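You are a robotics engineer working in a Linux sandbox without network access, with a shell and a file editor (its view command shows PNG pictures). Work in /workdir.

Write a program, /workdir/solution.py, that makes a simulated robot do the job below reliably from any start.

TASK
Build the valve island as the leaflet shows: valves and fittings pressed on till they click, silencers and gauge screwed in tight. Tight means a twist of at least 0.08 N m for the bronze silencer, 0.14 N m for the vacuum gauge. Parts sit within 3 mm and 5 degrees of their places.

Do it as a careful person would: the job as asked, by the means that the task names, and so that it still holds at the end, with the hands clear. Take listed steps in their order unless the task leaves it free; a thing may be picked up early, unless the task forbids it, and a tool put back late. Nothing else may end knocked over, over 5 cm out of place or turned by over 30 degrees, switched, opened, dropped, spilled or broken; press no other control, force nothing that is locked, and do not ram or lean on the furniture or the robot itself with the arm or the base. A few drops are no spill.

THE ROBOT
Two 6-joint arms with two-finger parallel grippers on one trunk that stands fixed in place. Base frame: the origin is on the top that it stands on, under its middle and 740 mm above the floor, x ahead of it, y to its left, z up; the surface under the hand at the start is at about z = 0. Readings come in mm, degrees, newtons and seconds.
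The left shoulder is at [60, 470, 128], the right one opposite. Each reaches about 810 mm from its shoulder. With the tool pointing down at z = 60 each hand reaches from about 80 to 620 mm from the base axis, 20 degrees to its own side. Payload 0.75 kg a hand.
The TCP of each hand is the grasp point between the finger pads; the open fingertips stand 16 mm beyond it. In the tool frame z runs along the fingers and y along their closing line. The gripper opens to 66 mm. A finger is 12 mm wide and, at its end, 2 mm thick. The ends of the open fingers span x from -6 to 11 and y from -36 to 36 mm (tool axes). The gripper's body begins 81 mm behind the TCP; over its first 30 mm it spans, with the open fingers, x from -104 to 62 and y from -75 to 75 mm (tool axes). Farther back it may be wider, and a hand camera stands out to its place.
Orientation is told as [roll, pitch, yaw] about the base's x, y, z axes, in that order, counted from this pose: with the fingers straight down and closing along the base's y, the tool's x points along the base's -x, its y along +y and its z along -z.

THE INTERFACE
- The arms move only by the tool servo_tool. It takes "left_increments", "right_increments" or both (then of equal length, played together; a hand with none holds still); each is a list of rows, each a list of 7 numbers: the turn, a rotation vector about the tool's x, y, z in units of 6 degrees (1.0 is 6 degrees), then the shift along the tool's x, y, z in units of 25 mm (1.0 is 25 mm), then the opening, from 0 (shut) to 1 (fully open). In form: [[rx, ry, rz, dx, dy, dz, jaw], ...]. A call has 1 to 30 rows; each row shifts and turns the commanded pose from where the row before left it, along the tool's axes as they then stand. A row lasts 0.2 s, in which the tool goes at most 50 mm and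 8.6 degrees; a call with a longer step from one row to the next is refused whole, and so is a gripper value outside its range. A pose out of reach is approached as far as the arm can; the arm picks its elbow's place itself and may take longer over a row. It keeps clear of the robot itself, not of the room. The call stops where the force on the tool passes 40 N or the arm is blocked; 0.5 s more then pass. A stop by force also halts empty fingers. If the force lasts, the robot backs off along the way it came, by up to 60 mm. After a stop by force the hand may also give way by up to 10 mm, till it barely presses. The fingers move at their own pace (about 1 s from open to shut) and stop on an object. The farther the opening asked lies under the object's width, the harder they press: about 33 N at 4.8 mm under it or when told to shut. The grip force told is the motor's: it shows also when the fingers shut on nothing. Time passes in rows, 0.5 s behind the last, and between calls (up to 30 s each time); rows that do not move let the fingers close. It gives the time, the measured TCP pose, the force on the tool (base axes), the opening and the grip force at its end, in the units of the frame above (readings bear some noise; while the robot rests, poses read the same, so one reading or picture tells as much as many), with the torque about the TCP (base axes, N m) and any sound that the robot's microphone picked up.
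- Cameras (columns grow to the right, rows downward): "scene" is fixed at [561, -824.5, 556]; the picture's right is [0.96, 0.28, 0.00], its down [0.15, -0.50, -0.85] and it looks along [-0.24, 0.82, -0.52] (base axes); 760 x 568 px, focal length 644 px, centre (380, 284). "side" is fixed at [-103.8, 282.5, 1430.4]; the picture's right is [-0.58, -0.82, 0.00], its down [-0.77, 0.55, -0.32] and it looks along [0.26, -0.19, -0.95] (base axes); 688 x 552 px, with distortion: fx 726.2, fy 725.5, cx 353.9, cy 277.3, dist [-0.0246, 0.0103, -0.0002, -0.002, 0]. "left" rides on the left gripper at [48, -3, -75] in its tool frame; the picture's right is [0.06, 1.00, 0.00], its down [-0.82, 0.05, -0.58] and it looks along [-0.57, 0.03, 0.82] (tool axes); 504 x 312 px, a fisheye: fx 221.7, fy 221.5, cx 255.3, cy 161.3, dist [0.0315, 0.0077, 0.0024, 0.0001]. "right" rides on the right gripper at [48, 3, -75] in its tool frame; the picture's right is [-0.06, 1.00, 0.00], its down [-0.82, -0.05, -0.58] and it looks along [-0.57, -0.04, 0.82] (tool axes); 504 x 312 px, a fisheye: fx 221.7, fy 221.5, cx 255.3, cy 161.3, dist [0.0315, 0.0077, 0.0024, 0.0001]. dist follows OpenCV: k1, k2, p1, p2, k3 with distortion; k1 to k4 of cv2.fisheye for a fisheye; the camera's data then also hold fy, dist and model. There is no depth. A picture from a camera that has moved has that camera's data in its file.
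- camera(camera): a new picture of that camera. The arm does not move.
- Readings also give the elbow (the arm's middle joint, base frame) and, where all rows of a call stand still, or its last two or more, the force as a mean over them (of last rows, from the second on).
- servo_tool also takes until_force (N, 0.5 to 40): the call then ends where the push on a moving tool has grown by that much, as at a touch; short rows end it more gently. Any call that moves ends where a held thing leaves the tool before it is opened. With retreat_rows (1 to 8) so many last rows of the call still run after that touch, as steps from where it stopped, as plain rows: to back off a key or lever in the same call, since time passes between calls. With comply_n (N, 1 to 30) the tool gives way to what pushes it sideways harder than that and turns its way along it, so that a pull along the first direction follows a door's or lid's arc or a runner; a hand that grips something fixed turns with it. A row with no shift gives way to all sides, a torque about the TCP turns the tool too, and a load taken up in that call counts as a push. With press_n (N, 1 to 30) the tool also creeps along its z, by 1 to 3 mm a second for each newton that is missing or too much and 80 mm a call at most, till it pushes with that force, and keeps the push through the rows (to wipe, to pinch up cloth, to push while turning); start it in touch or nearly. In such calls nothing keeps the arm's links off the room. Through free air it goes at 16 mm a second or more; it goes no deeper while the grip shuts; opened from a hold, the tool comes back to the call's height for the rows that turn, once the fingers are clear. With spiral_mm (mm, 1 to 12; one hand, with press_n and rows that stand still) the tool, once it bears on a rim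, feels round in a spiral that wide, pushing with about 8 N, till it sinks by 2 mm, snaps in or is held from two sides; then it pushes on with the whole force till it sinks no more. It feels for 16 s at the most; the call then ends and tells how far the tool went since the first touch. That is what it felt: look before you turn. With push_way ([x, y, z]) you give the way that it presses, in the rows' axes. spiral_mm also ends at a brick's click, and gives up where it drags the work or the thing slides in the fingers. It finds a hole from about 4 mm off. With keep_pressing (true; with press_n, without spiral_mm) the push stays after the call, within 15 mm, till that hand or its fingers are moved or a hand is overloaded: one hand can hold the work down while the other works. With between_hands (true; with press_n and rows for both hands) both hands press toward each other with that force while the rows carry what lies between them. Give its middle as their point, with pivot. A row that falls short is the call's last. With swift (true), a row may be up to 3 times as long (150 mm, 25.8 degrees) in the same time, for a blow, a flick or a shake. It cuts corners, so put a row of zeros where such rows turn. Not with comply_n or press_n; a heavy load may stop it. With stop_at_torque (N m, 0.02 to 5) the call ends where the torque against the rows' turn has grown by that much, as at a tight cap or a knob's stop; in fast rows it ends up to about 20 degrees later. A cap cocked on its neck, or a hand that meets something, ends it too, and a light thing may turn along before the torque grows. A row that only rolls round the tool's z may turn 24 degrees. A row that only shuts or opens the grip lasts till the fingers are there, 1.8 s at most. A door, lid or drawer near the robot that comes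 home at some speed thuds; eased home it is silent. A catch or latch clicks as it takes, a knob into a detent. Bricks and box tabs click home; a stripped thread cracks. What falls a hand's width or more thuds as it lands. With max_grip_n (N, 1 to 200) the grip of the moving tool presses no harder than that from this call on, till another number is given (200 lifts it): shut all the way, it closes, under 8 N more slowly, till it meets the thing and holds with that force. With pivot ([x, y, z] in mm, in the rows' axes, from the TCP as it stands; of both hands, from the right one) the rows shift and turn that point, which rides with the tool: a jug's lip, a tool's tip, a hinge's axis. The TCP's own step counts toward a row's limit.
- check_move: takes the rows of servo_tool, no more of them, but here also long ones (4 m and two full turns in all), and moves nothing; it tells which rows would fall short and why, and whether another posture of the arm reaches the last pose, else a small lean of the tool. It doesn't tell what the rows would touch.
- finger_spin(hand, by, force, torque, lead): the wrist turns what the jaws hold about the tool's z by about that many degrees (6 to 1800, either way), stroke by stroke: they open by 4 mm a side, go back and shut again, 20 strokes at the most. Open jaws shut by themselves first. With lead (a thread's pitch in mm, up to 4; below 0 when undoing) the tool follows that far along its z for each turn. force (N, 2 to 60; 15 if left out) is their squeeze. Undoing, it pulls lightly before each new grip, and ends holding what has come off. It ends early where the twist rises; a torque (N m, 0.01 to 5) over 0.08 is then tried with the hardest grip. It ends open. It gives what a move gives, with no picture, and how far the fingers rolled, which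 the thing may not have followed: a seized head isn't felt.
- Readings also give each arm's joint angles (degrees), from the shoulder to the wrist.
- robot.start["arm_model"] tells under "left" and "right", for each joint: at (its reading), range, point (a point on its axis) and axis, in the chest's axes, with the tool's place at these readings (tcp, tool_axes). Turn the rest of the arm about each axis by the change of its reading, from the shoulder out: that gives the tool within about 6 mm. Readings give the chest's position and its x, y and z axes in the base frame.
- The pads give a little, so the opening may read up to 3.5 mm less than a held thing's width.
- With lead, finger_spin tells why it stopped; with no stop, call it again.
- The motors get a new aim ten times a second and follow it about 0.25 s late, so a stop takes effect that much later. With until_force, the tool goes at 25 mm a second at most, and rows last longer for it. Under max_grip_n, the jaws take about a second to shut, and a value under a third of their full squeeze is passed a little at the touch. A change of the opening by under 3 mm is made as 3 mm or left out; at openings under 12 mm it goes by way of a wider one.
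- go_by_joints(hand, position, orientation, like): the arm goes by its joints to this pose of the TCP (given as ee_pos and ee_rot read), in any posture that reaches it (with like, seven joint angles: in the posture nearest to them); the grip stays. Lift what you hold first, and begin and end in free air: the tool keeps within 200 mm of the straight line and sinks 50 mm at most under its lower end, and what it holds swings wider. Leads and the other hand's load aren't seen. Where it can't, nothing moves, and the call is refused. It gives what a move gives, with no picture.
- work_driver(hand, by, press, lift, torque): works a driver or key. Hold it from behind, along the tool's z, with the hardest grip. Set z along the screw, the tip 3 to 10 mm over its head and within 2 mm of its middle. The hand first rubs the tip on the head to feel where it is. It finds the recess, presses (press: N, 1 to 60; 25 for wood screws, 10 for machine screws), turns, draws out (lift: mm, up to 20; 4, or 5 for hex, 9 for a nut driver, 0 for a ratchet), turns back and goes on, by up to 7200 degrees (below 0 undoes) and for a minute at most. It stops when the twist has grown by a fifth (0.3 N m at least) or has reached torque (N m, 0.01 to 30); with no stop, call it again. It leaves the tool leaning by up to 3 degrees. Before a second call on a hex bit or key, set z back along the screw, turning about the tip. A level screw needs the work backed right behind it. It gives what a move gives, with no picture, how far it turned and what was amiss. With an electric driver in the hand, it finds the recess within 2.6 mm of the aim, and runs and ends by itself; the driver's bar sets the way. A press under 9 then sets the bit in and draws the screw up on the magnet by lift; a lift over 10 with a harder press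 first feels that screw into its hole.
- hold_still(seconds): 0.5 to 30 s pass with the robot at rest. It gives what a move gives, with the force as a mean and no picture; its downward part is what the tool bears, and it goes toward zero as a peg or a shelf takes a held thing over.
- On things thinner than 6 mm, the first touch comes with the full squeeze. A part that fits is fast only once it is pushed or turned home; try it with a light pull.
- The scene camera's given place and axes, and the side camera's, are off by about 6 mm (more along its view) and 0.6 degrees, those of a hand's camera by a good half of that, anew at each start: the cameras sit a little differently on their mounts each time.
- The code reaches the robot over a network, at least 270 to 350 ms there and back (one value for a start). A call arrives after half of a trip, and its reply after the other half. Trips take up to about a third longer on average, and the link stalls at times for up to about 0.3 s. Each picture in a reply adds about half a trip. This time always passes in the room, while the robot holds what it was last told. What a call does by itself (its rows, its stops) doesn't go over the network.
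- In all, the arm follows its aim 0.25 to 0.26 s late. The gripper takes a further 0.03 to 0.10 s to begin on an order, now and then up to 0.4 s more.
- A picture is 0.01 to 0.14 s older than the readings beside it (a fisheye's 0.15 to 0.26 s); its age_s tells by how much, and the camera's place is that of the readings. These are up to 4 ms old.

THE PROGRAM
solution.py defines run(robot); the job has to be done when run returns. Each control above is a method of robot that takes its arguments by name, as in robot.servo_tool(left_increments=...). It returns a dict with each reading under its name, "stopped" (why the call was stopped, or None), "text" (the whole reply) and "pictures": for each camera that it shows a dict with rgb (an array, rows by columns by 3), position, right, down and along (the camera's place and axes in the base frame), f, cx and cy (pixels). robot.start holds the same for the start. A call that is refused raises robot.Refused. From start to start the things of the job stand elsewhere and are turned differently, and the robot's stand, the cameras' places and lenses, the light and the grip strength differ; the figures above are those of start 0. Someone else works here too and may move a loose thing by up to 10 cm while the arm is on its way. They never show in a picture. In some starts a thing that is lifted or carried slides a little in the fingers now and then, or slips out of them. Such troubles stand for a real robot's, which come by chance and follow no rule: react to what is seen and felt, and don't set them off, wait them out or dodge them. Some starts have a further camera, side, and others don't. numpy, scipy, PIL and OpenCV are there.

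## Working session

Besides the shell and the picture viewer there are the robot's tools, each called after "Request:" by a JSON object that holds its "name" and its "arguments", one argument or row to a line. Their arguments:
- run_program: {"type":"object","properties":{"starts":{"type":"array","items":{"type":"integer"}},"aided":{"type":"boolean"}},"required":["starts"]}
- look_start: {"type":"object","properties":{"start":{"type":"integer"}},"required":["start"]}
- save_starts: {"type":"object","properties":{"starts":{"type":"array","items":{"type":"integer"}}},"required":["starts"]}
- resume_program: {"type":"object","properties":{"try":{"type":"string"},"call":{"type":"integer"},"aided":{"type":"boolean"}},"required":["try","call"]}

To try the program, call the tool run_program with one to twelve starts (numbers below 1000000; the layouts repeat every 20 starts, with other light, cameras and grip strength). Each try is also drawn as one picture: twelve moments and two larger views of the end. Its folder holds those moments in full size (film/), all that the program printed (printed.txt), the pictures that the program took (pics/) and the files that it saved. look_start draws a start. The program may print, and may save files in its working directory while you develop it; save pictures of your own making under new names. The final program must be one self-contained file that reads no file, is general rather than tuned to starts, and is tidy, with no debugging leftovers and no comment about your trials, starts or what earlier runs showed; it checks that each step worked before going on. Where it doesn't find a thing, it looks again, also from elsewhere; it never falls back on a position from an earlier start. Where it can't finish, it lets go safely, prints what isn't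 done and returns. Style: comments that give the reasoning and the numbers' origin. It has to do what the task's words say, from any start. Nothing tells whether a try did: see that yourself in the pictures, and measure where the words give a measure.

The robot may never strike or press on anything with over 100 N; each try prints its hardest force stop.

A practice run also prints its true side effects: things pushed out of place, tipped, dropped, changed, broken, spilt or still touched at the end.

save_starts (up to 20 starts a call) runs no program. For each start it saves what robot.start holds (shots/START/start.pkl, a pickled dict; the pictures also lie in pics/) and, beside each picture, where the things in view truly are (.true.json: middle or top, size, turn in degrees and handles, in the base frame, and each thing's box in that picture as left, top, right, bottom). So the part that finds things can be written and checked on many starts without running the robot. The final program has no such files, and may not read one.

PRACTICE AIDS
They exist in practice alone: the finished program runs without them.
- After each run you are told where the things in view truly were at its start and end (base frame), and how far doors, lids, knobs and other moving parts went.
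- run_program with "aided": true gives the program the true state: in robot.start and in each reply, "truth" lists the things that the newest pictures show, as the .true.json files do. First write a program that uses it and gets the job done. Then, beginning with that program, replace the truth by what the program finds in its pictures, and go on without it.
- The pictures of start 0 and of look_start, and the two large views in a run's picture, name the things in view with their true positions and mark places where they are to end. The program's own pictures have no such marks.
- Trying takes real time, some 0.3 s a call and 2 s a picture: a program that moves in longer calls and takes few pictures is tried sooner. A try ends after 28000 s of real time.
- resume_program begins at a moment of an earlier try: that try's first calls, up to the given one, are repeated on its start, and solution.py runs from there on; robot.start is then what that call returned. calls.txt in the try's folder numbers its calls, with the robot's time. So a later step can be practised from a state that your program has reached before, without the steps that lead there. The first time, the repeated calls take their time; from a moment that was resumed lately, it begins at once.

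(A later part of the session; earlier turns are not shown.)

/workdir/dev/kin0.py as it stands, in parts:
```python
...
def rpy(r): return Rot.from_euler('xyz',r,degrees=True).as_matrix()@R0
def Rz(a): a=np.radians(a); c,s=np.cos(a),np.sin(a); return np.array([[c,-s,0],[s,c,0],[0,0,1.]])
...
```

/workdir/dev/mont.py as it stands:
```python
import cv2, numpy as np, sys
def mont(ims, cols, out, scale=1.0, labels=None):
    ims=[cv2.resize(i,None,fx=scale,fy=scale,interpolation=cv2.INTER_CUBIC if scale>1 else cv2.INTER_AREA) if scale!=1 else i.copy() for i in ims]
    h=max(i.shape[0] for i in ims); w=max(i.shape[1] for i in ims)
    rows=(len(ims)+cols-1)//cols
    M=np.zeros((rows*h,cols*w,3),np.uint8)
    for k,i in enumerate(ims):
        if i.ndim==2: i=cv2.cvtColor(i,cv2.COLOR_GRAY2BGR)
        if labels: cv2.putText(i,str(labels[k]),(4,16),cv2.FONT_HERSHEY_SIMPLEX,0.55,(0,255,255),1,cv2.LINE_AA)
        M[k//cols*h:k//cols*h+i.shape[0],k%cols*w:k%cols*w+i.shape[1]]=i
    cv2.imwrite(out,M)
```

Request:
{"name": "run_program", "arguments": {
  "starts": [0,4],
  "aided": true
}}

```text
start 0: the program ran to its end; ended at 176 s after 135 calls; force stops 0; side effects: none; picture: runs/004_start0/film.png
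truly, at the start (base frame, mm): manifold block middle [401.0, 42.0, 25.0], turned -88.0 degrees; valve seal middle [430.0, 433.0, 18.0], turned -90.0 degrees; valve seal middle [430.0, 377.0, 18.0], turned -90.0 degrees; valve seal middle [430.0, 321.0, 18.0], turned -90.0 degrees; valve seal middle [430.0, 265.0, 18.0], turned -90.0 degrees; solenoid valve middle [386.0, -184.0, 19.0], turned 108.0 degrees; push-in fitting middle [524.0, 449.0, 8.0], turned -91.0 degrees; solenoid valve middle [509.0, -233.0, 18.0], turned 0.0 degrees; push-in fitting middle [483.0, 252.0, 16.0], turned 174.0 degrees; solenoid valve middle [255.0, -334.0, 19.0], turned 99.0 degrees; push-in fitting middle [486.0, 345.0, 16.0], turned -112.0 degrees; solenoid valve middle [216.0, -250.0, 15.0], turned 180.0 degrees; push-in fitting middle [258.0, 304.0, 16.0], turned -142.0 degrees; bronze silencer middle [240.0, -172.0, 18.0], turned 76.0 degrees; bronze silencer middle [304.0, -169.0, 18.0], turned 170.0 degrees; vacuum gauge middle [532.0, -374.0, 21.0], turned 90.0 degrees
truly, at the end (base frame, mm): manifold block middle [401.0, 42.0, 25.0], turned -88.0 degrees; valve seal middle [430.0, 433.0, 18.0], turned -90.0 degrees; valve seal middle [430.0, 377.0, 18.0], turned -90.0 degrees; valve seal middle [430.0, 321.0, 18.0], turned -90.0 degrees; valve seal middle [430.0, 265.0, 18.0], turned -90.0 degrees; solenoid valve middle [386.0, -184.0, 19.0], turned 108.0 degrees; push-in fitting middle [524.0, 449.0, 8.0], turned -91.0 degrees; solenoid valve middle [509.0, -233.0, 18.0], turned 0.0 degrees; push-in fitting middle [483.0, 252.0, 16.0], turned 174.0 degrees; solenoid valve middle [255.0, -334.0, 19.0], turned 99.0 degrees; push-in fitting middle [486.0, 345.0,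 16.0], turned -112.0 degrees; solenoid valve middle [216.0, -250.0, 15.0], turned 180.0 degrees; push-in fitting middle [258.0, 304.0, 16.0], turned -142.0 degrees; bronze silencer middle [240.0, -172.0, 18.0], turned 76.0 degrees; bronze silencer middle [304.0, -169.0, 18.0], turned 170.0 degrees; vacuum gauge middle [532.0, -374.0, 21.0], turned 90.0 degrees

start 4: the program ran to its end; ended at 179 s after 135 calls; force stops 0; side effects: none; picture: runs/004_start4/film.png
truly, at the start (base frame, mm): manifold block middle [403.0, -11.0, 25.0], turned -90.0 degrees; valve seal middle [427.0, 383.0, 18.0], turned -95.0 degrees; valve seal middle [421.0, 327.0, 18.0], turned -95.0 degrees; valve seal middle [416.0, 272.0, 18.0], turned -95.0 degrees; valve seal middle [411.0, 216.0, 18.0], turned -95.0 degrees; solenoid valve middle [486.0, -416.0, 17.0], turned 0.0 degrees; push-in fitting middle [478.0, 374.0, 16.0], turned 120.0 degrees; solenoid valve middle [249.0, -248.0, 19.0], turned 5.0 degrees; push-in fitting middle [228.0, 131.0, 8.0], turned -69.0 degrees; solenoid valve middle [396.0, -411.0, 19.0], turned -90.0 degrees; push-in fitting middle [226.0, 203.0, 16.0], turned -48.0 degrees; solenoid valve middle [379.0, -242.0, 19.0], turned 61.0 degrees; push-in fitting middle [473.0, 228.0, 16.0], turned 156.0 degrees; bronze silencer middle [231.0, -357.0, 18.0], turned 111.0 degrees; bronze silencer middle [235.0, -304.0, 18.0], turned -108.0 degrees; vacuum gauge middle [314.0, -372.0, 29.0], turned -56.0 degrees
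truly, at the end (base frame, mm): manifold block middle [403.0, -11.0, 25.0], turned -90.0 degrees; valve seal middle [427.0, 383.0, 18.0], turned -95.0 degrees; valve seal middle [421.0, 327.0, 18.0], turned -95.0 degrees; valve seal middle [416.0, 272.0, 18.0], turned -95.0 degrees; valve seal middle [411.0, 216.0, 18.0], turned -95.0 degrees; solenoid valve middle [486.0, -416.0, 17.0], turned 0.0 degrees; push-in fitting middle [478.0, 374.0, 16.0], turned 120.0 degrees; solenoid valve middle [249.0, -248.0, 19.0], turned 5.0 degrees; push-in fitting middle [228.0, 131.0, 8.0], turned -69.0 degrees; solenoid valve middle [396.0, -411.0, 19.0], turned -90.0 degrees; push-in fitting middle [226.0, 203.0, 16.0], turned -48.0 degrees; solenoid valve middle [379.0, -242.0, 19.0], turned 61.0 degrees; push-in fitting middle [473.0, 228.0, 16.0], turned 156.0 degrees; bronze silencer middle [231.0, -357.0, 18.0], turned 111.0 degrees; bronze silencer middle [235.0, -304.0, 18.0], turned -108.0 degrees; vacuum gauge middle [314.0, -372.0, 29.0], turned -56.0 degrees
```

```bash
cd /workdir; cat runs/004_start0/printed.txt | cut -c1-170 | sed -n '1,30p;48,95p'; ls -la --time-style=full-iso runs/004*/log.pkl runs/004*/solution.py
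```

```text
byj left [280. 350. 220.] -> [ 1.7 -2.  -4.2] [ 0.19  1.19 -0.13  0.1   0.04  0.09] [1.4, -1.0, 1.2] None 1.6
byj right [ 300. -200.  220.] -> [  1.4   2.8 -12.4] [ 0.03  2.06 -0.17  0.1   0.12 -0.07] [1.9, 3.5, 2.1] None 3.4
goq right [432.4 -27.8 107.9] 26 -> [-2.2 -5.2 -7.9] [-0.23  0.05  1.03  0.49  0.34  0.13] [-2.4, -4.1, -0.9] None 9.7
goq right [427.3 -35.2  91.9] 2 -> [-2.5 -1.8 -7.6] [ 0.13  0.16  1.21 -0.1  -0.53 -0.17] [-2.9, -3.7, -0.4] None 11.7
goq right [411.4 -38.5  91.2] 7 -> [ -1.1  -2.9 -27.5] [-0.08  2.86  0.03  0.23  0.07 -0.13] [2.4, 5.4, -0.5] None 14.6
goq right [381.9 -37.2 124.5] 9 -> [ -1.8  -2.4 -29. ] [ 0.07  2.83  0.44 -0.38  0.1  -0.34] [0.2, 2.2, -0.6] None 18.0
goq right [365.6   5.1  89.3] 2 -> [-0.6 -1.8 -5.7] [-0.11  0.32  0.4   0.23  0.04 -0.12] [-3.5, -5.1, -0.5] None 19.9
goq right [333.1 -63.1 144.4] 3 -> [  0.6   0.9 -22. ] [ 0.05  2.68 -0.28 -0.11  0.05 -0.28] [2.8, 3.9, -0.4] None 22.1
goq right [363.3 -73.5  95.9] 5 -> [ -0.5  -1.8 -21.4] [-0.07  2.65 -0.4   0.24  0.6  -0.26] [1.0, 4.4, 0.6] None 24.6
goq right [311.7 -88.7 145.6] 6 -> [-2.3 -2.  -7. ] [ 0.16  0.29  1.   -0.   -0.36 -0.31] [-2.7, -3.8, -1.7] None 27.4
goq right [319.9  -7.2 147. ] 3 -> [ 0.2 -2.8 -6.4] [-0.19  0.31  0.73  0.19  0.13 -0.2 ] [-3.3, -7.0, -1.0] None 29.6
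goq right [343.7 -90.9 121.2] 3 -> [ -0.3  -0.6 -20.9] [ 0.01  2.67 -0.26 -0.03  0.32 -0.28] [4.2, 4.5, 0.8] None 31.8
goq right [342.5 -15.2 139.8] 3 -> [ 1.3 -3.3 -7.4] [-0.27  0.34  0.81  0.02 -0.08 -0.24] [-2.7, -6.1, -2.7] None 33.9
goq right [305.8  20.4  97.3] 3 -> [ 0.6 -1.3 -5.9] [-0.21  0.42  0.21  0.38 -0.1  -0.31] [-0.3, -1.2, 0.7] None 36.1
goq right [320.9 -81.1  97.2] 5 -> [ -2.1  -1.8 -19.3] [ 0.12  2.25  0.11 -0.18  0.11 -0.36] [2.9, 3.2, 0.5] None 38.6
goq right [351.6   7.5  96.9] 4 -> [-0.2 -2.3 -7.7] [-0.17  0.55  0.34  0.26  0.11 -0.43] [-3.8, -6.1, -1.0] None 41.0
goq right [362.3 -47.6  94.1] 2 -> [ -1.7  -1.  -25. ] [ 0.06  3.03 -0.48  0.05  0.47 -0.39] [3.3, 5.1, -0.1] None 43.0
goq right [290.9  23.1  96.9] 5 -> [ -1.1  -3.5 -23.2] [-0.16  2.37  0.    0.93  0.62 -0.81] [1.9, 5.0, 0.3] None 45.6
goq right [317.9 -50.1 110.1] 5 -> [ -3.7  -4.  -25.4] [ 0.15  2.47  0.78 -0.    0.02 -0.51] [-0.5, 0.6, -2.2] None 48.1
goq right [301.3  24.9 118.3] 3 -> [ 0.7 -1.6 -7. ] [-0.32  0.53  0.37  0.53 -0.01 -0.44] [-2.2, -6.1, -1.3] None 50.3
goq right [386.5 -45.2 117. ] 11 -> [ -1.3  -1.6 -21.9] [-0.01  2.38 -0.21  0.09  0.7  -0.7 ] [3.5, 4.0, 0.2] None 54.1
goq right [410.1 -26.9  99.7] 1 -> [-6.  -2.9 -8.4] [ 0.33  0.14  0.84 -0.29  0.51 -0.05] [-1.8, -3.2, 0.8] None 55.8
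goq right [367.1 -39.1 146.1] 2 -> [ -1.1  -0.4 -21.8] [ 0.22  2.3  -0.05 -0.84  0.38  0.53] [3.0, 3.0, -0.8] None 57.8
goq right [398.1 -15.  162.4] 3 -> [-2.6 -1.  -7.7] [ 0.1   0.29  0.86 -0.01 -0.22 -0.03] [-3.6, -3.1, -2.3] None 60.0
goq right [ 280. -350.  220.] 13 -> [ 3.9  2.6 -4.6] [-0.11  1.59 -0.43  0.3  -0.16  0.09] [2.9, 1.2, 1.5] None 64.0
goq left [387.2  19.  147.1] 28 -> [-2.7  5.8 -9. ] [-0.09 -0.08  1.43  0.17  0.02  0.35] [-1.6, 3.8, 0.0] None 70.7
goq left [399.4  45.8  92.3] 3 -> [-0.6  1.3 -2.8] [ 0.04  0.08  0.38 -0.3  -0.14 -0.01] [-0.3, 0.6, 1.0] None 72.9
goq left [400.6 -23.1 130. ] 4 -> [ -1.8   3.4 -10.2] [-0.03 -0.52  2.77  0.12 -1.09  0.13] [-3.4, 6.9, -1.3] None 75.2
goq left [416.1 124.4 123.1] 5 -> [ -1.5  -1.4 -19.2] [ 0.12  2.51 -0.53  0.66  0.38 -0.54] [2.1, -4.0, -0.7] None 77.8
goq left [384.6 181.2 136.4] 10 -> [-2.3  0.7 -6.5] [ 0.32  0.37  0.82 -0.32 -0.3  -0.16] [-3.1, 2.7, -0.9] None 81.4
goq left [280. 350. 220.] 14 -> [ 3.7 -4.7 -4.3] [ 0.49  1.79 -0.63  0.   -0.06  0.79] [2.4, -1.6, 0.9] None 128.2
goq right [ 380. -100.  120.] 10 -> [-1.8 -6.7 -6.3] [-0.56  0.02  0.94  0.6   0.41 -0.31] [-2.1, -2.6, -0.2] None 131.1
goq right [ 382. -100.  120.] 1 -> [-2.1 -5.  -7.1] [-0.25  0.2   0.88  0.41  0.23 -0.14] [-2.2, -3.7, -0.4] None 132.1
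goq right [ 384. -100.  120.] 1 -> [-2.4 -3.4 -7. ] [-0.14  0.28  0.71  0.32  0.15 -0.08] [-2.5, -3.5, -1.0] None 133.2
goq right [ 386. -100.  120.] 1 -> [-2.5 -3.7 -6.7] [-0.13  0.15  0.85  0.32  0.07 -0.11] [-2.4, -2.0, -0.2] None 134.2
goq right [ 388. -100.  120.] 1 -> [-2.9 -3.5 -5.3] [-0.02  0.03  0.89  0.23 -0.01 -0.05] [-2.7, -4.2, 0.2] None 135.3
goq right [ 390. -100.  120.] 1 -> [-3.  -3.2 -6. ] [-0.12 -0.    0.93  0.24  0.01 -0.08] [-1.8, -3.5, -0.4] None 136.3
goq right [ 392. -100.  120.] 1 -> [-2.7 -3.  -5.5] [-0.11 -0.03  0.88  0.25 -0.08 -0.02] [-3.1, -3.6, -1.4] None 137.4
goq right [ 390. -100.  120.] 1 -> [-1.1 -2.7 -5.4] [-0.22  0.2   0.53  0.34  0.11 -0.28] [-2.4, -3.0, 0.0] None 138.5
goq right [ 388. -100.  120.] 1 -> [ 0.9 -2.5 -5.3] [-0.42  0.53  0.19  0.43  0.19 -0.55] [-0.3, -1.2, 0.6] None 139.5
goq right [ 386. -100.  120.] 1 -> [ 0.6 -0.9 -5.5] [-0.23  0.75 -0.15  0.42  0.27 -0.41] [0.5, 0.5, -0.1] None 140.6
goq right [ 384. -100.  120.] 1 -> [ 1.4 -0.7 -6.1] [-0.34  0.98 -0.39  0.52  0.35 -0.48] [1.9, 1.8, 1.2] None 141.6
goq right [ 382. -100.  120.] 1 -> [ 1.3 -1.5 -9. ] [-0.35  1.1  -0.22  0.51  0.43 -0.54] [1.9, 1.2, 0.9] None 142.7
goq right [ 380. -100.  120.] 1 -> [  0.3  -1.7 -11.1] [-0.26  1.32 -0.16  0.4   0.41 -0.41] [3.2, 2.5, 0.9] None 143.7
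goq right [ 378. -100.  120.] 1 -> [  0.9  -1.7 -12.4] [-0.28  1.54 -0.18  0.5   0.38 -0.48] [1.9, 2.7, 0.6] None 144.8
goq right [ 376. -100.  120.] 1 -> [  0.9  -1.9 -14.2] [-0.39  1.76 -0.21  0.49  0.45 -0.55] [1.9, 2.2, 0.6] None 145.9
goq right [376. -98. 120.] 1 -> [ -0.1  -3.1 -14.4] [-0.36  1.48  0.22  0.53  0.29 -0.52] [-0.7, 0.0, -0.9] None 146.9
goq right [376. -96. 120.] 1 -> [ -1.1  -4.1 -13.8] [-0.32  1.19  0.64  0.48  0.12 -0.48] [0.4, -1.6, -1.2] None 148.0
goq right [376. -94. 120.] 1 -> [ -2.4  -4.1 -13.2] [-0.28  0.8   0.98  0.42 -0.04 -0.33] [-0.6, -2.2, -1.2] None 149.0
goq right [376. -92. 120.] 1 -> [ -2.4  -4.  -10.6] [-0.24  0.51  1.01  0.47 -0.11 -0.39] [-2.6, -3.5, -0.9] None 150.1
goq right [376. -90. 120.] 1 -> [-2.  -3.7 -8.1] [-0.2   0.22  0.95  0.41 -0.18 -0.35] [-2.5, -2.3, -0.6] None 151.1
goq right [376. -88. 120.] 1 -> [-1.6 -3.6 -5.7] [-0.26  0.13  0.79  0.45 -0.05 -0.4 ] [-2.7, -4.0, -0.8] None 152.2
goq right [376. -90. 120.] 1 -> [-1.4 -1.3 -5.6] [-0.1   0.42  0.25  0.41  0.22 -0.25] [-1.6, -1.3, 0.5] None 153.2
goq right [376. -92. 120.] 1 -> [-1.1  0.4 -5.6] [ 0.06  0.71 -0.19  0.37  0.39 -0.09] [1.3, 1.2, 0.6] None 154.3
goq right [376. -94. 120.] 1 -> [-0.9  0.6 -7.5] [ 0.02  1.   -0.32  0.32  0.46 -0.03] [0.5, 2.0, 1.2] None 155.3
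goq right [376. -96. 120.] 1 -> [-0.9  0.6 -9.4] [ 0.08  1.29 -0.46  0.28  0.62  0.02] [2.3, 2.6, 0.1] None 156.4
goq right [376. -98. 120.] 1 -> [ -1.    0.4 -12. ] [ 0.04  1.58 -0.28  0.23  0.39  0.08] [1.5, 2.7, 1.0] None 157.5
goq right [ 376. -100.  120.] 1 -> [ -1.    0.3 -14.6] [ 0.01  1.86 -0.31  0.29  0.45  0.05] [2.3, 3.2, 0.3] None 158.6
goq right [ 376. -102.  120.] 1 -> [ -0.2   0.3 -16.1] [-0.03  2.15 -0.43  0.24  0.41  0.01] [2.7, 3.2, -0.3] None 159.6
goq right [ 376. -104.  120.] 1 -> [ -0.5   0.3 -18.5] [ 0.04  2.43 -0.35  0.3   0.47  0.08] [2.8, 3.8, -0.5] None 160.7
goq right [ 376. -104.  122.] 1 -> [ -0.6  -0.2 -20.9] [-0.06  2.45 -0.02  0.25  0.03  0.05] [1.3, 2.0, -0.8] None 161.7
goq right [ 376. -104.  124.] 1 -> [ -1.   -1.  -22.6] [-0.06  2.57  0.21  0.21 -0.21  0.12] [1.7, 2.2, -0.5] None 162.8
goq right [ 376. -104.  126.] 1 -> [ -1.6  -1.5 -23.8] [-0.06  2.58  0.44  0.27 -0.16 -0.02] [-0.2, 1.2, -2.0] None 163.8
goq right [ 376. -104.  128.] 1 -> [ -1.7  -2.8 -25.2] [-0.16  2.59  0.57  0.33 -0.1  -0.15] [0.3, 0.2, -2.7] None 164.9
goq right [ 376. -104.  130.] 1 -> [ -1.5  -2.7 -24.6] [-0.16  2.5   0.51  0.3   0.06 -0.08] [0.1, 0.8, -2.0] None 165.9
goq right [ 376. -104.  132.] 1 -> [ -1.8  -2.8 -25.2] [-0.16  2.51  0.65  0.26 -0.19 -0.11] [0.0, 0.3, -2.6] None 167.0
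goq right [ 376. -104.  130.] 1 -> [ -1.6  -2.6 -22.7] [-0.16  2.4   0.41  0.3   0.26 -0.18] [1.9, 0.7, -1.6] None 168.0
goq right [ 376. -104.  128.] 1 -> [ -1.   -2.3 -20.1] [-0.16  2.19  0.07  0.33  0.4  -0.25] [1.8, 2.3, -0.5] None 169.1
goq right [ 376. -104.  126.] 1 -> [ -0.6  -1.6 -17.5] [-0.16  2.08 -0.06  0.37  0.54 -0.32] [3.1, 2.5, 0.0] None 170.1
goq right [ 376. -104.  124.] 1 -> [ -0.3  -1.1 -15.6] [-0.16  1.97 -0.19  0.41  0.49 -0.38] [2.2, 2.5, -0.3] None 171.2
goq right [ 376. -104.  122.] 1 -> [  0.   -0.5 -13.8] [-0.16  1.75 -0.32  0.45  0.53 -0.45] [1.8, 3.7, 0.1] None 172.2
goq right [ 376. -104.  120.] 1 -> [  0.1  -0.4 -12.3] [-0.16  1.63 -0.35  0.4   0.47 -0.42] [2.0, 3.0, 1.3] None 173.2
goq right [ 376. -104.  118.] 1 -> [  0.2  -0.3 -10.8] [-0.16  1.51 -0.38  0.44  0.51 -0.39] [2.4, 1.3, 0.5] None 174.3
goq right [ 376. -104.  116.] 1 -> [ -0.2  -0.7 -10.2] [-0.16  1.39 -0.3   0.48  0.55 -0.46] [1.4, 3.5, 1.2] None 175.3
                                                                                                                                                                          
-rw-r--r-- 1 agent agent 21286126 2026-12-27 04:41:43.153397887 +0000 runs/004_start0/log.pkl
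-rw-r--r-- 1 agent agent     6533 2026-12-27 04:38:45.633533799 +0000 runs/004_start0/solution.py
-rw-r--r-- 1 agent agent 21286002 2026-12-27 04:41:48.405397652 +0000 runs/004_start4/log.pkl
-rw-r--r-- 1 agent agent     6533 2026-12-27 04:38:46.178810391 +0000 runs/004_start4/solution.py
```

```bash
cd /workdir
python3 - <<'E'
import pickle,numpy as np,sys
sys.path.insert(0,'dev')
from mont import *
L=[e for e in pickle.load(open('runs/004_start0/log.pkl','rb')) if e['kind']=='cam']
print(len(L))
ids=list(range(0,44,3))+[43]
mont([cv2.rotate(L[i]['pic']['rgb'][...,::-1],cv2.ROTATE_180) for i in ids],4,'tmp/a.png',0.95,ids)
E
```

```text
44
```

View /workdir/tmp/a.png

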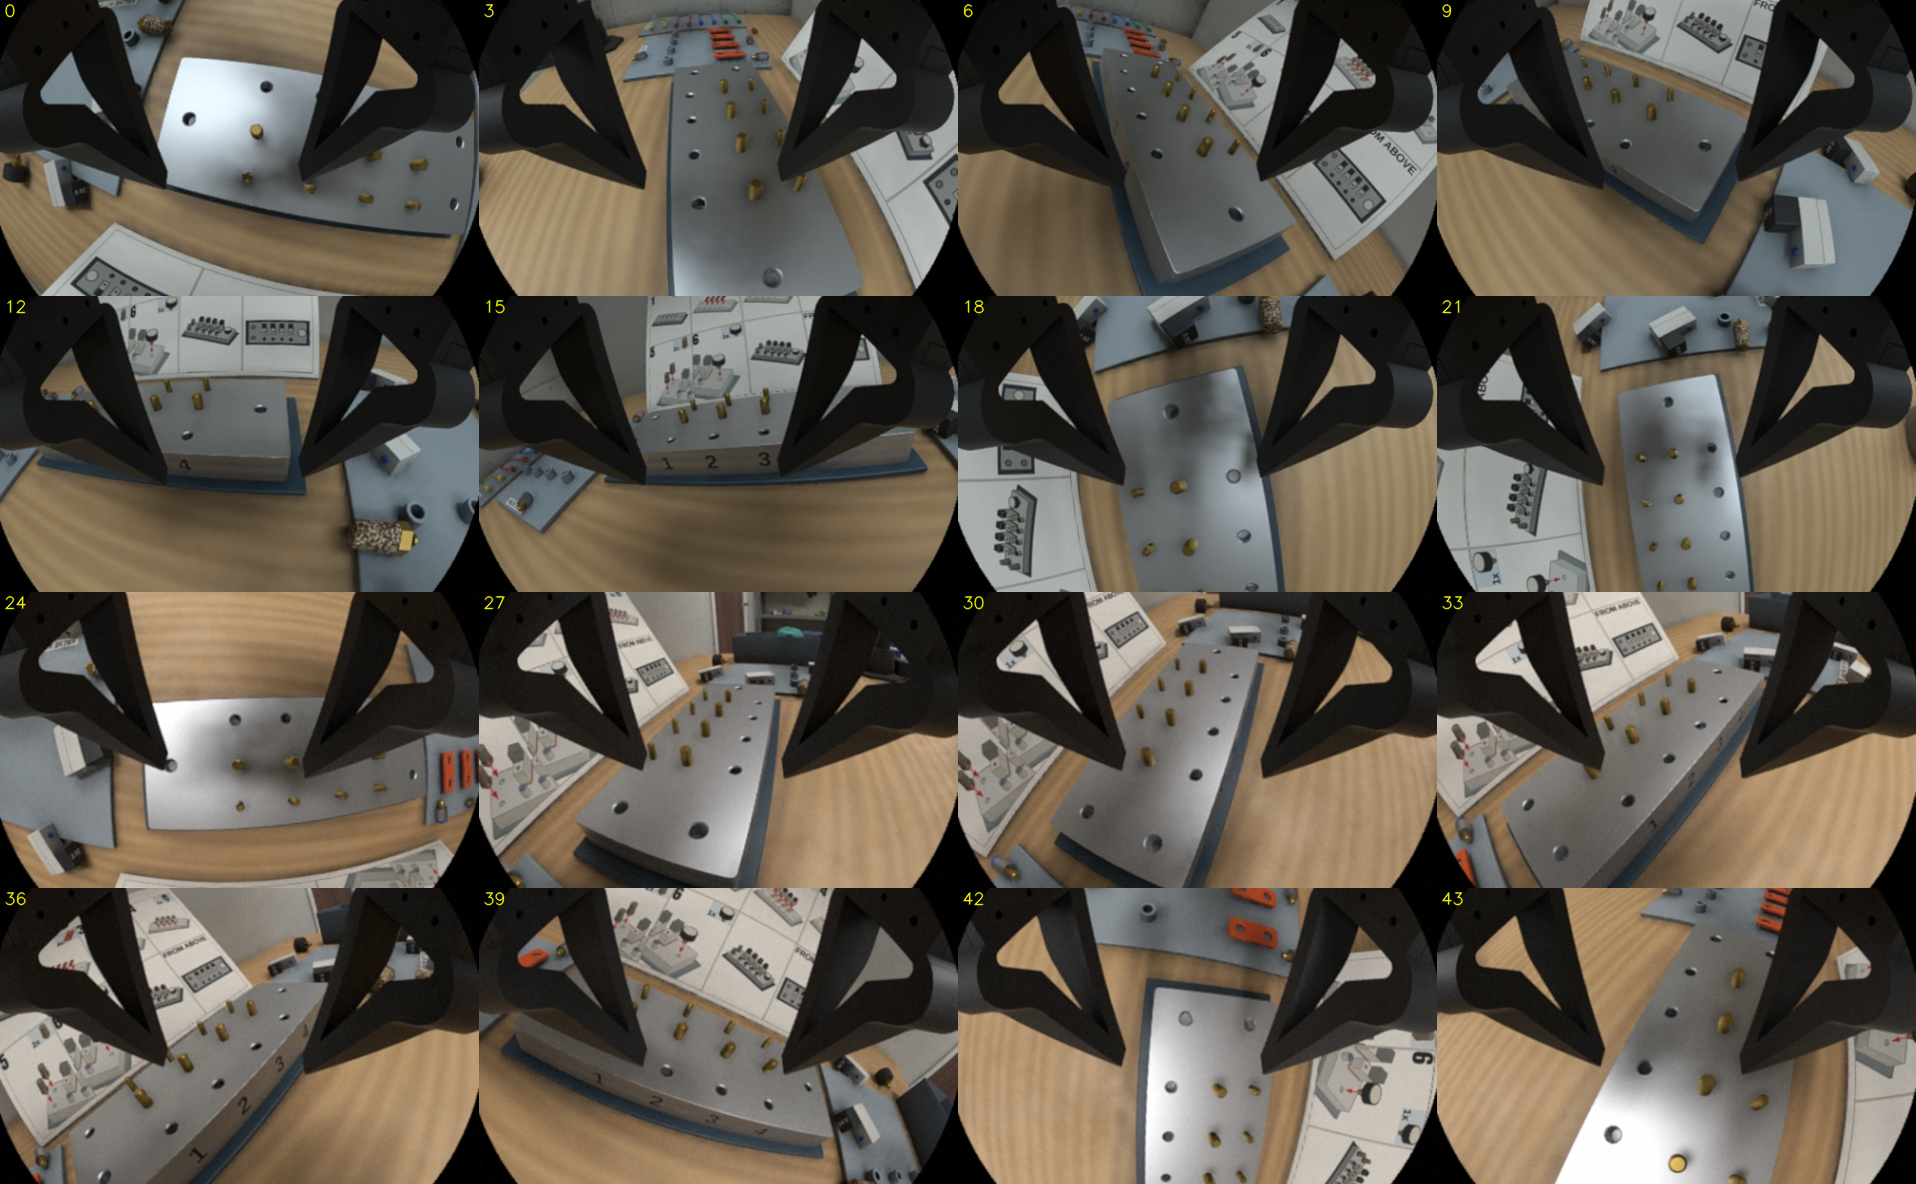

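```bash
cd /workdir; cat > dev/cam0.py <<'E'
import numpy as np, cv2, pickle
from kin0 import *
from mont import mont
class Cam:
    def __init__(s,pic):
        s.rgb=pic['rgb']; s.p=np.array(pic['position'],float); R=np.array([pic['right'],pic['down'],pic['along']]).T
        s.R=Rot.from_matrix(R).as_matrix(); s.f=np.array([pic['f'],pic.get('fy',pic['f'])]); s.c=np.array([pic['cx'],pic['cy']]); s.k=pic.get('dist'); s.model=pic.get('model')
    def pix(s,X):
        r=np.hypot(X[...,0],X[...,1])+1e-9; t=np.arctan2(r,X[...,2]); t2=t*t; k=s.k
        if s.model=='fisheye':
            td=t*(1+t2*(k[0]+t2*(k[1]+t2*(k[2]+t2*k[3]))))
        else: td=np.tan(t)
        return X[...,:2]*(td/r)[...,None]*s.f+s.c
    def proj(s,P): return s.pix((P-s.p)@s.R)
    def ray(s,uv):
        d=(np.asarray(uv,float)-s.c)/s.f; td=np.linalg.norm(d,axis=-1)+1e-9; t=td.copy(); k=s.k
        for _ in range(8):
            t2=t*t; t=td/(1+t2*(k[0]+t2*(k[1]+t2*(k[2]+t2*k[3]))))
        return np.concatenate([d*(np.sin(t)/td)[...,None],np.cos(t)[...,None]],-1)
def rect(c,o,ex,ey,w,h,res):
    u,v=np.meshgrid((np.arange(int(w/res))+.5)*res-w/2,(np.arange(int(h/res))+.5)*res-h/2)
    P=np.array(o)+u[...,None]*np.array(ex)+v[...,None]*np.array(ey)
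    uv=c.proj(P).astype(np.float32)
    return cv2.remap(c.rgb[...,::-1].copy(),uv[...,0],uv[...,1],cv2.INTER_CUBIC)
def load(run): return [e for e in pickle.load(open(f'runs/{run}/log.pkl','rb')) if e['kind']=='cam']
E
python3 - <<'E'
import sys
sys.path.insert(0,'dev')
from cam0 import *
L=load('004_start0')
ims=[]
ids=[0,20,21,22,23,24,41,42]
for i in ids:
    c=Cam(L[i]['pic']); Rm=Rz(-88)
    im=rect(c,[401,42,36],Rm[:,0],-Rm[:,1],400,200,0.45)
    for x in range(-150,151,50):
        for y in (-50,0,50):
            cv2.drawMarker(im,(int((x+200)/.45),int((y+100)/.45)),(0,0,255),cv2.MARKER_CROSS,6)
    ims.append(im)
mont(ims,2,'tmp/a.png',1,ids)
E
```

```text
(no output)
```

View /workdir/tmp/a.png

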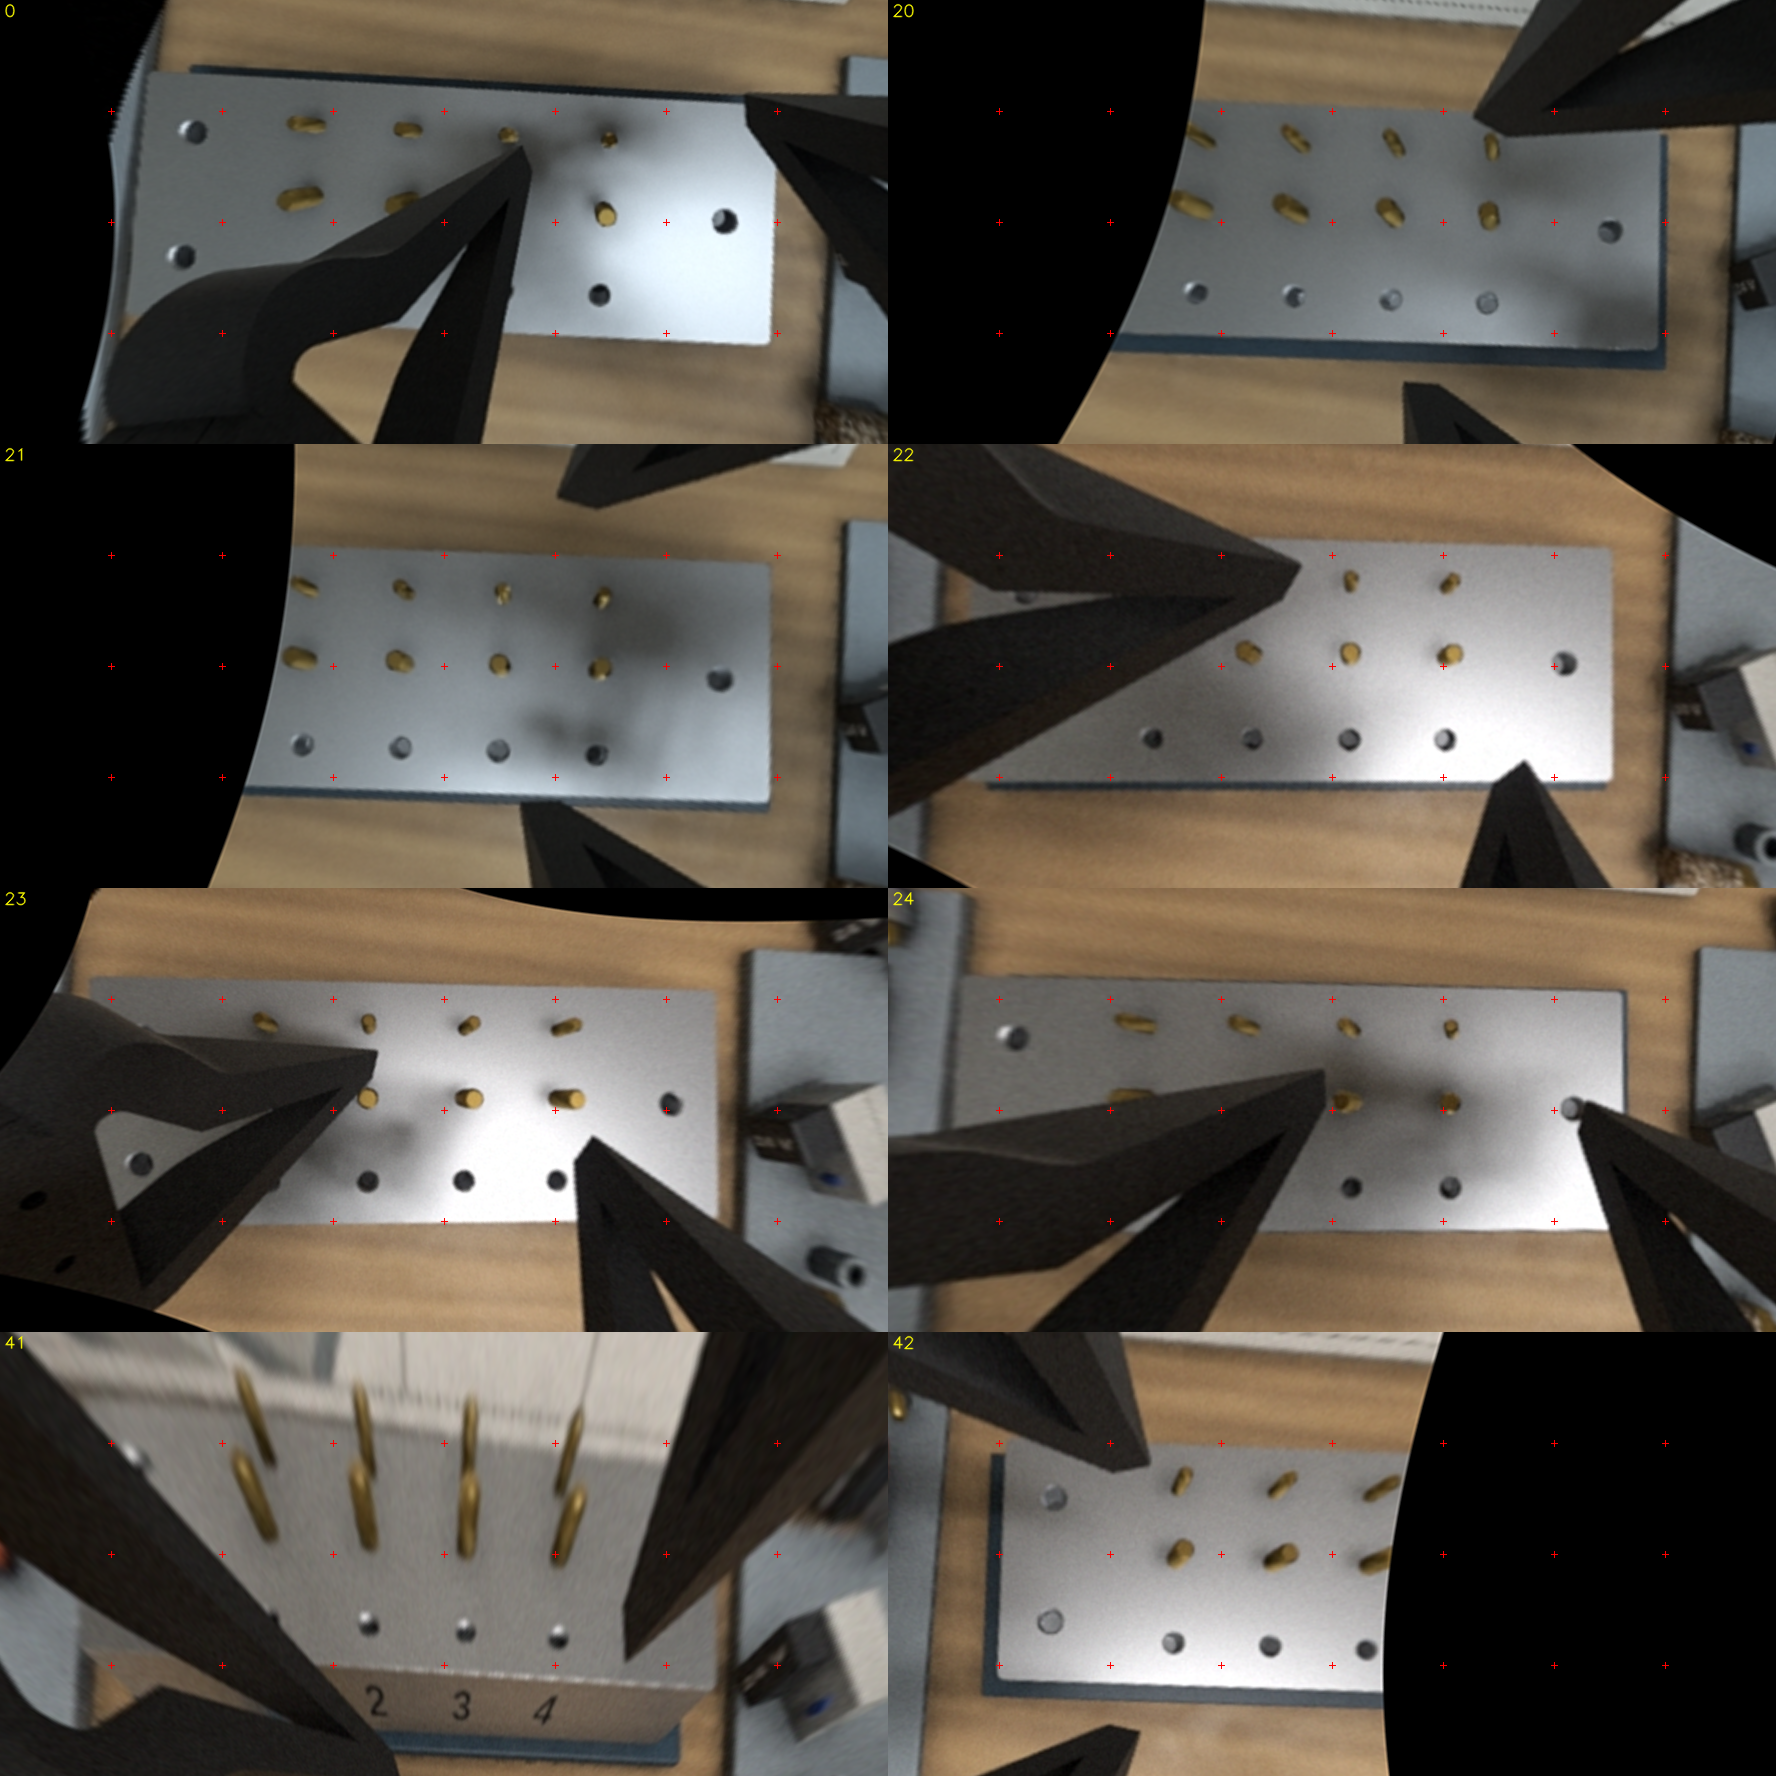

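```bash
cd /workdir; python3 - <<'E'
import sys
sys.path.insert(0,'dev')
from cam0 import *
ims=[];lab=[]
for i in range(20):
    s=pickle.load(open(f'shots/{i}/start.pkl','rb'))
    h='left'
    c=s['pictures'][h]; Rr=rpy(s[h+'_ee_rot'])
    im=c['rgb'][...,::-1].copy()
    cam=Cam(c)
    big=cv2.resize(im[95:150,150:360],None,fx=3,fy=3,interpolation=cv2.INTER_CUBIC)
    for y in (-33,33):
        for x in (-6,6):
            uv=cam.proj(np.array(s[h+'_ee_pos'])+Rr@np.array([x,y,16.]))
            cv2.drawMarker(big,(int((uv[0]-150+.5)*3),int((uv[1]-95+.5)*3)),(0,0,255),cv2.MARKER_CROSS,7)
    ims.append(big); lab.append(f"{i} {(Rr.T@(c['position']-s[h+'_ee_pos'])).round(1)} {s[h+'_finger_gap']}")
mont(ims,3,'tmp/a.png',1,lab)
E
```

```text
(no output)
```

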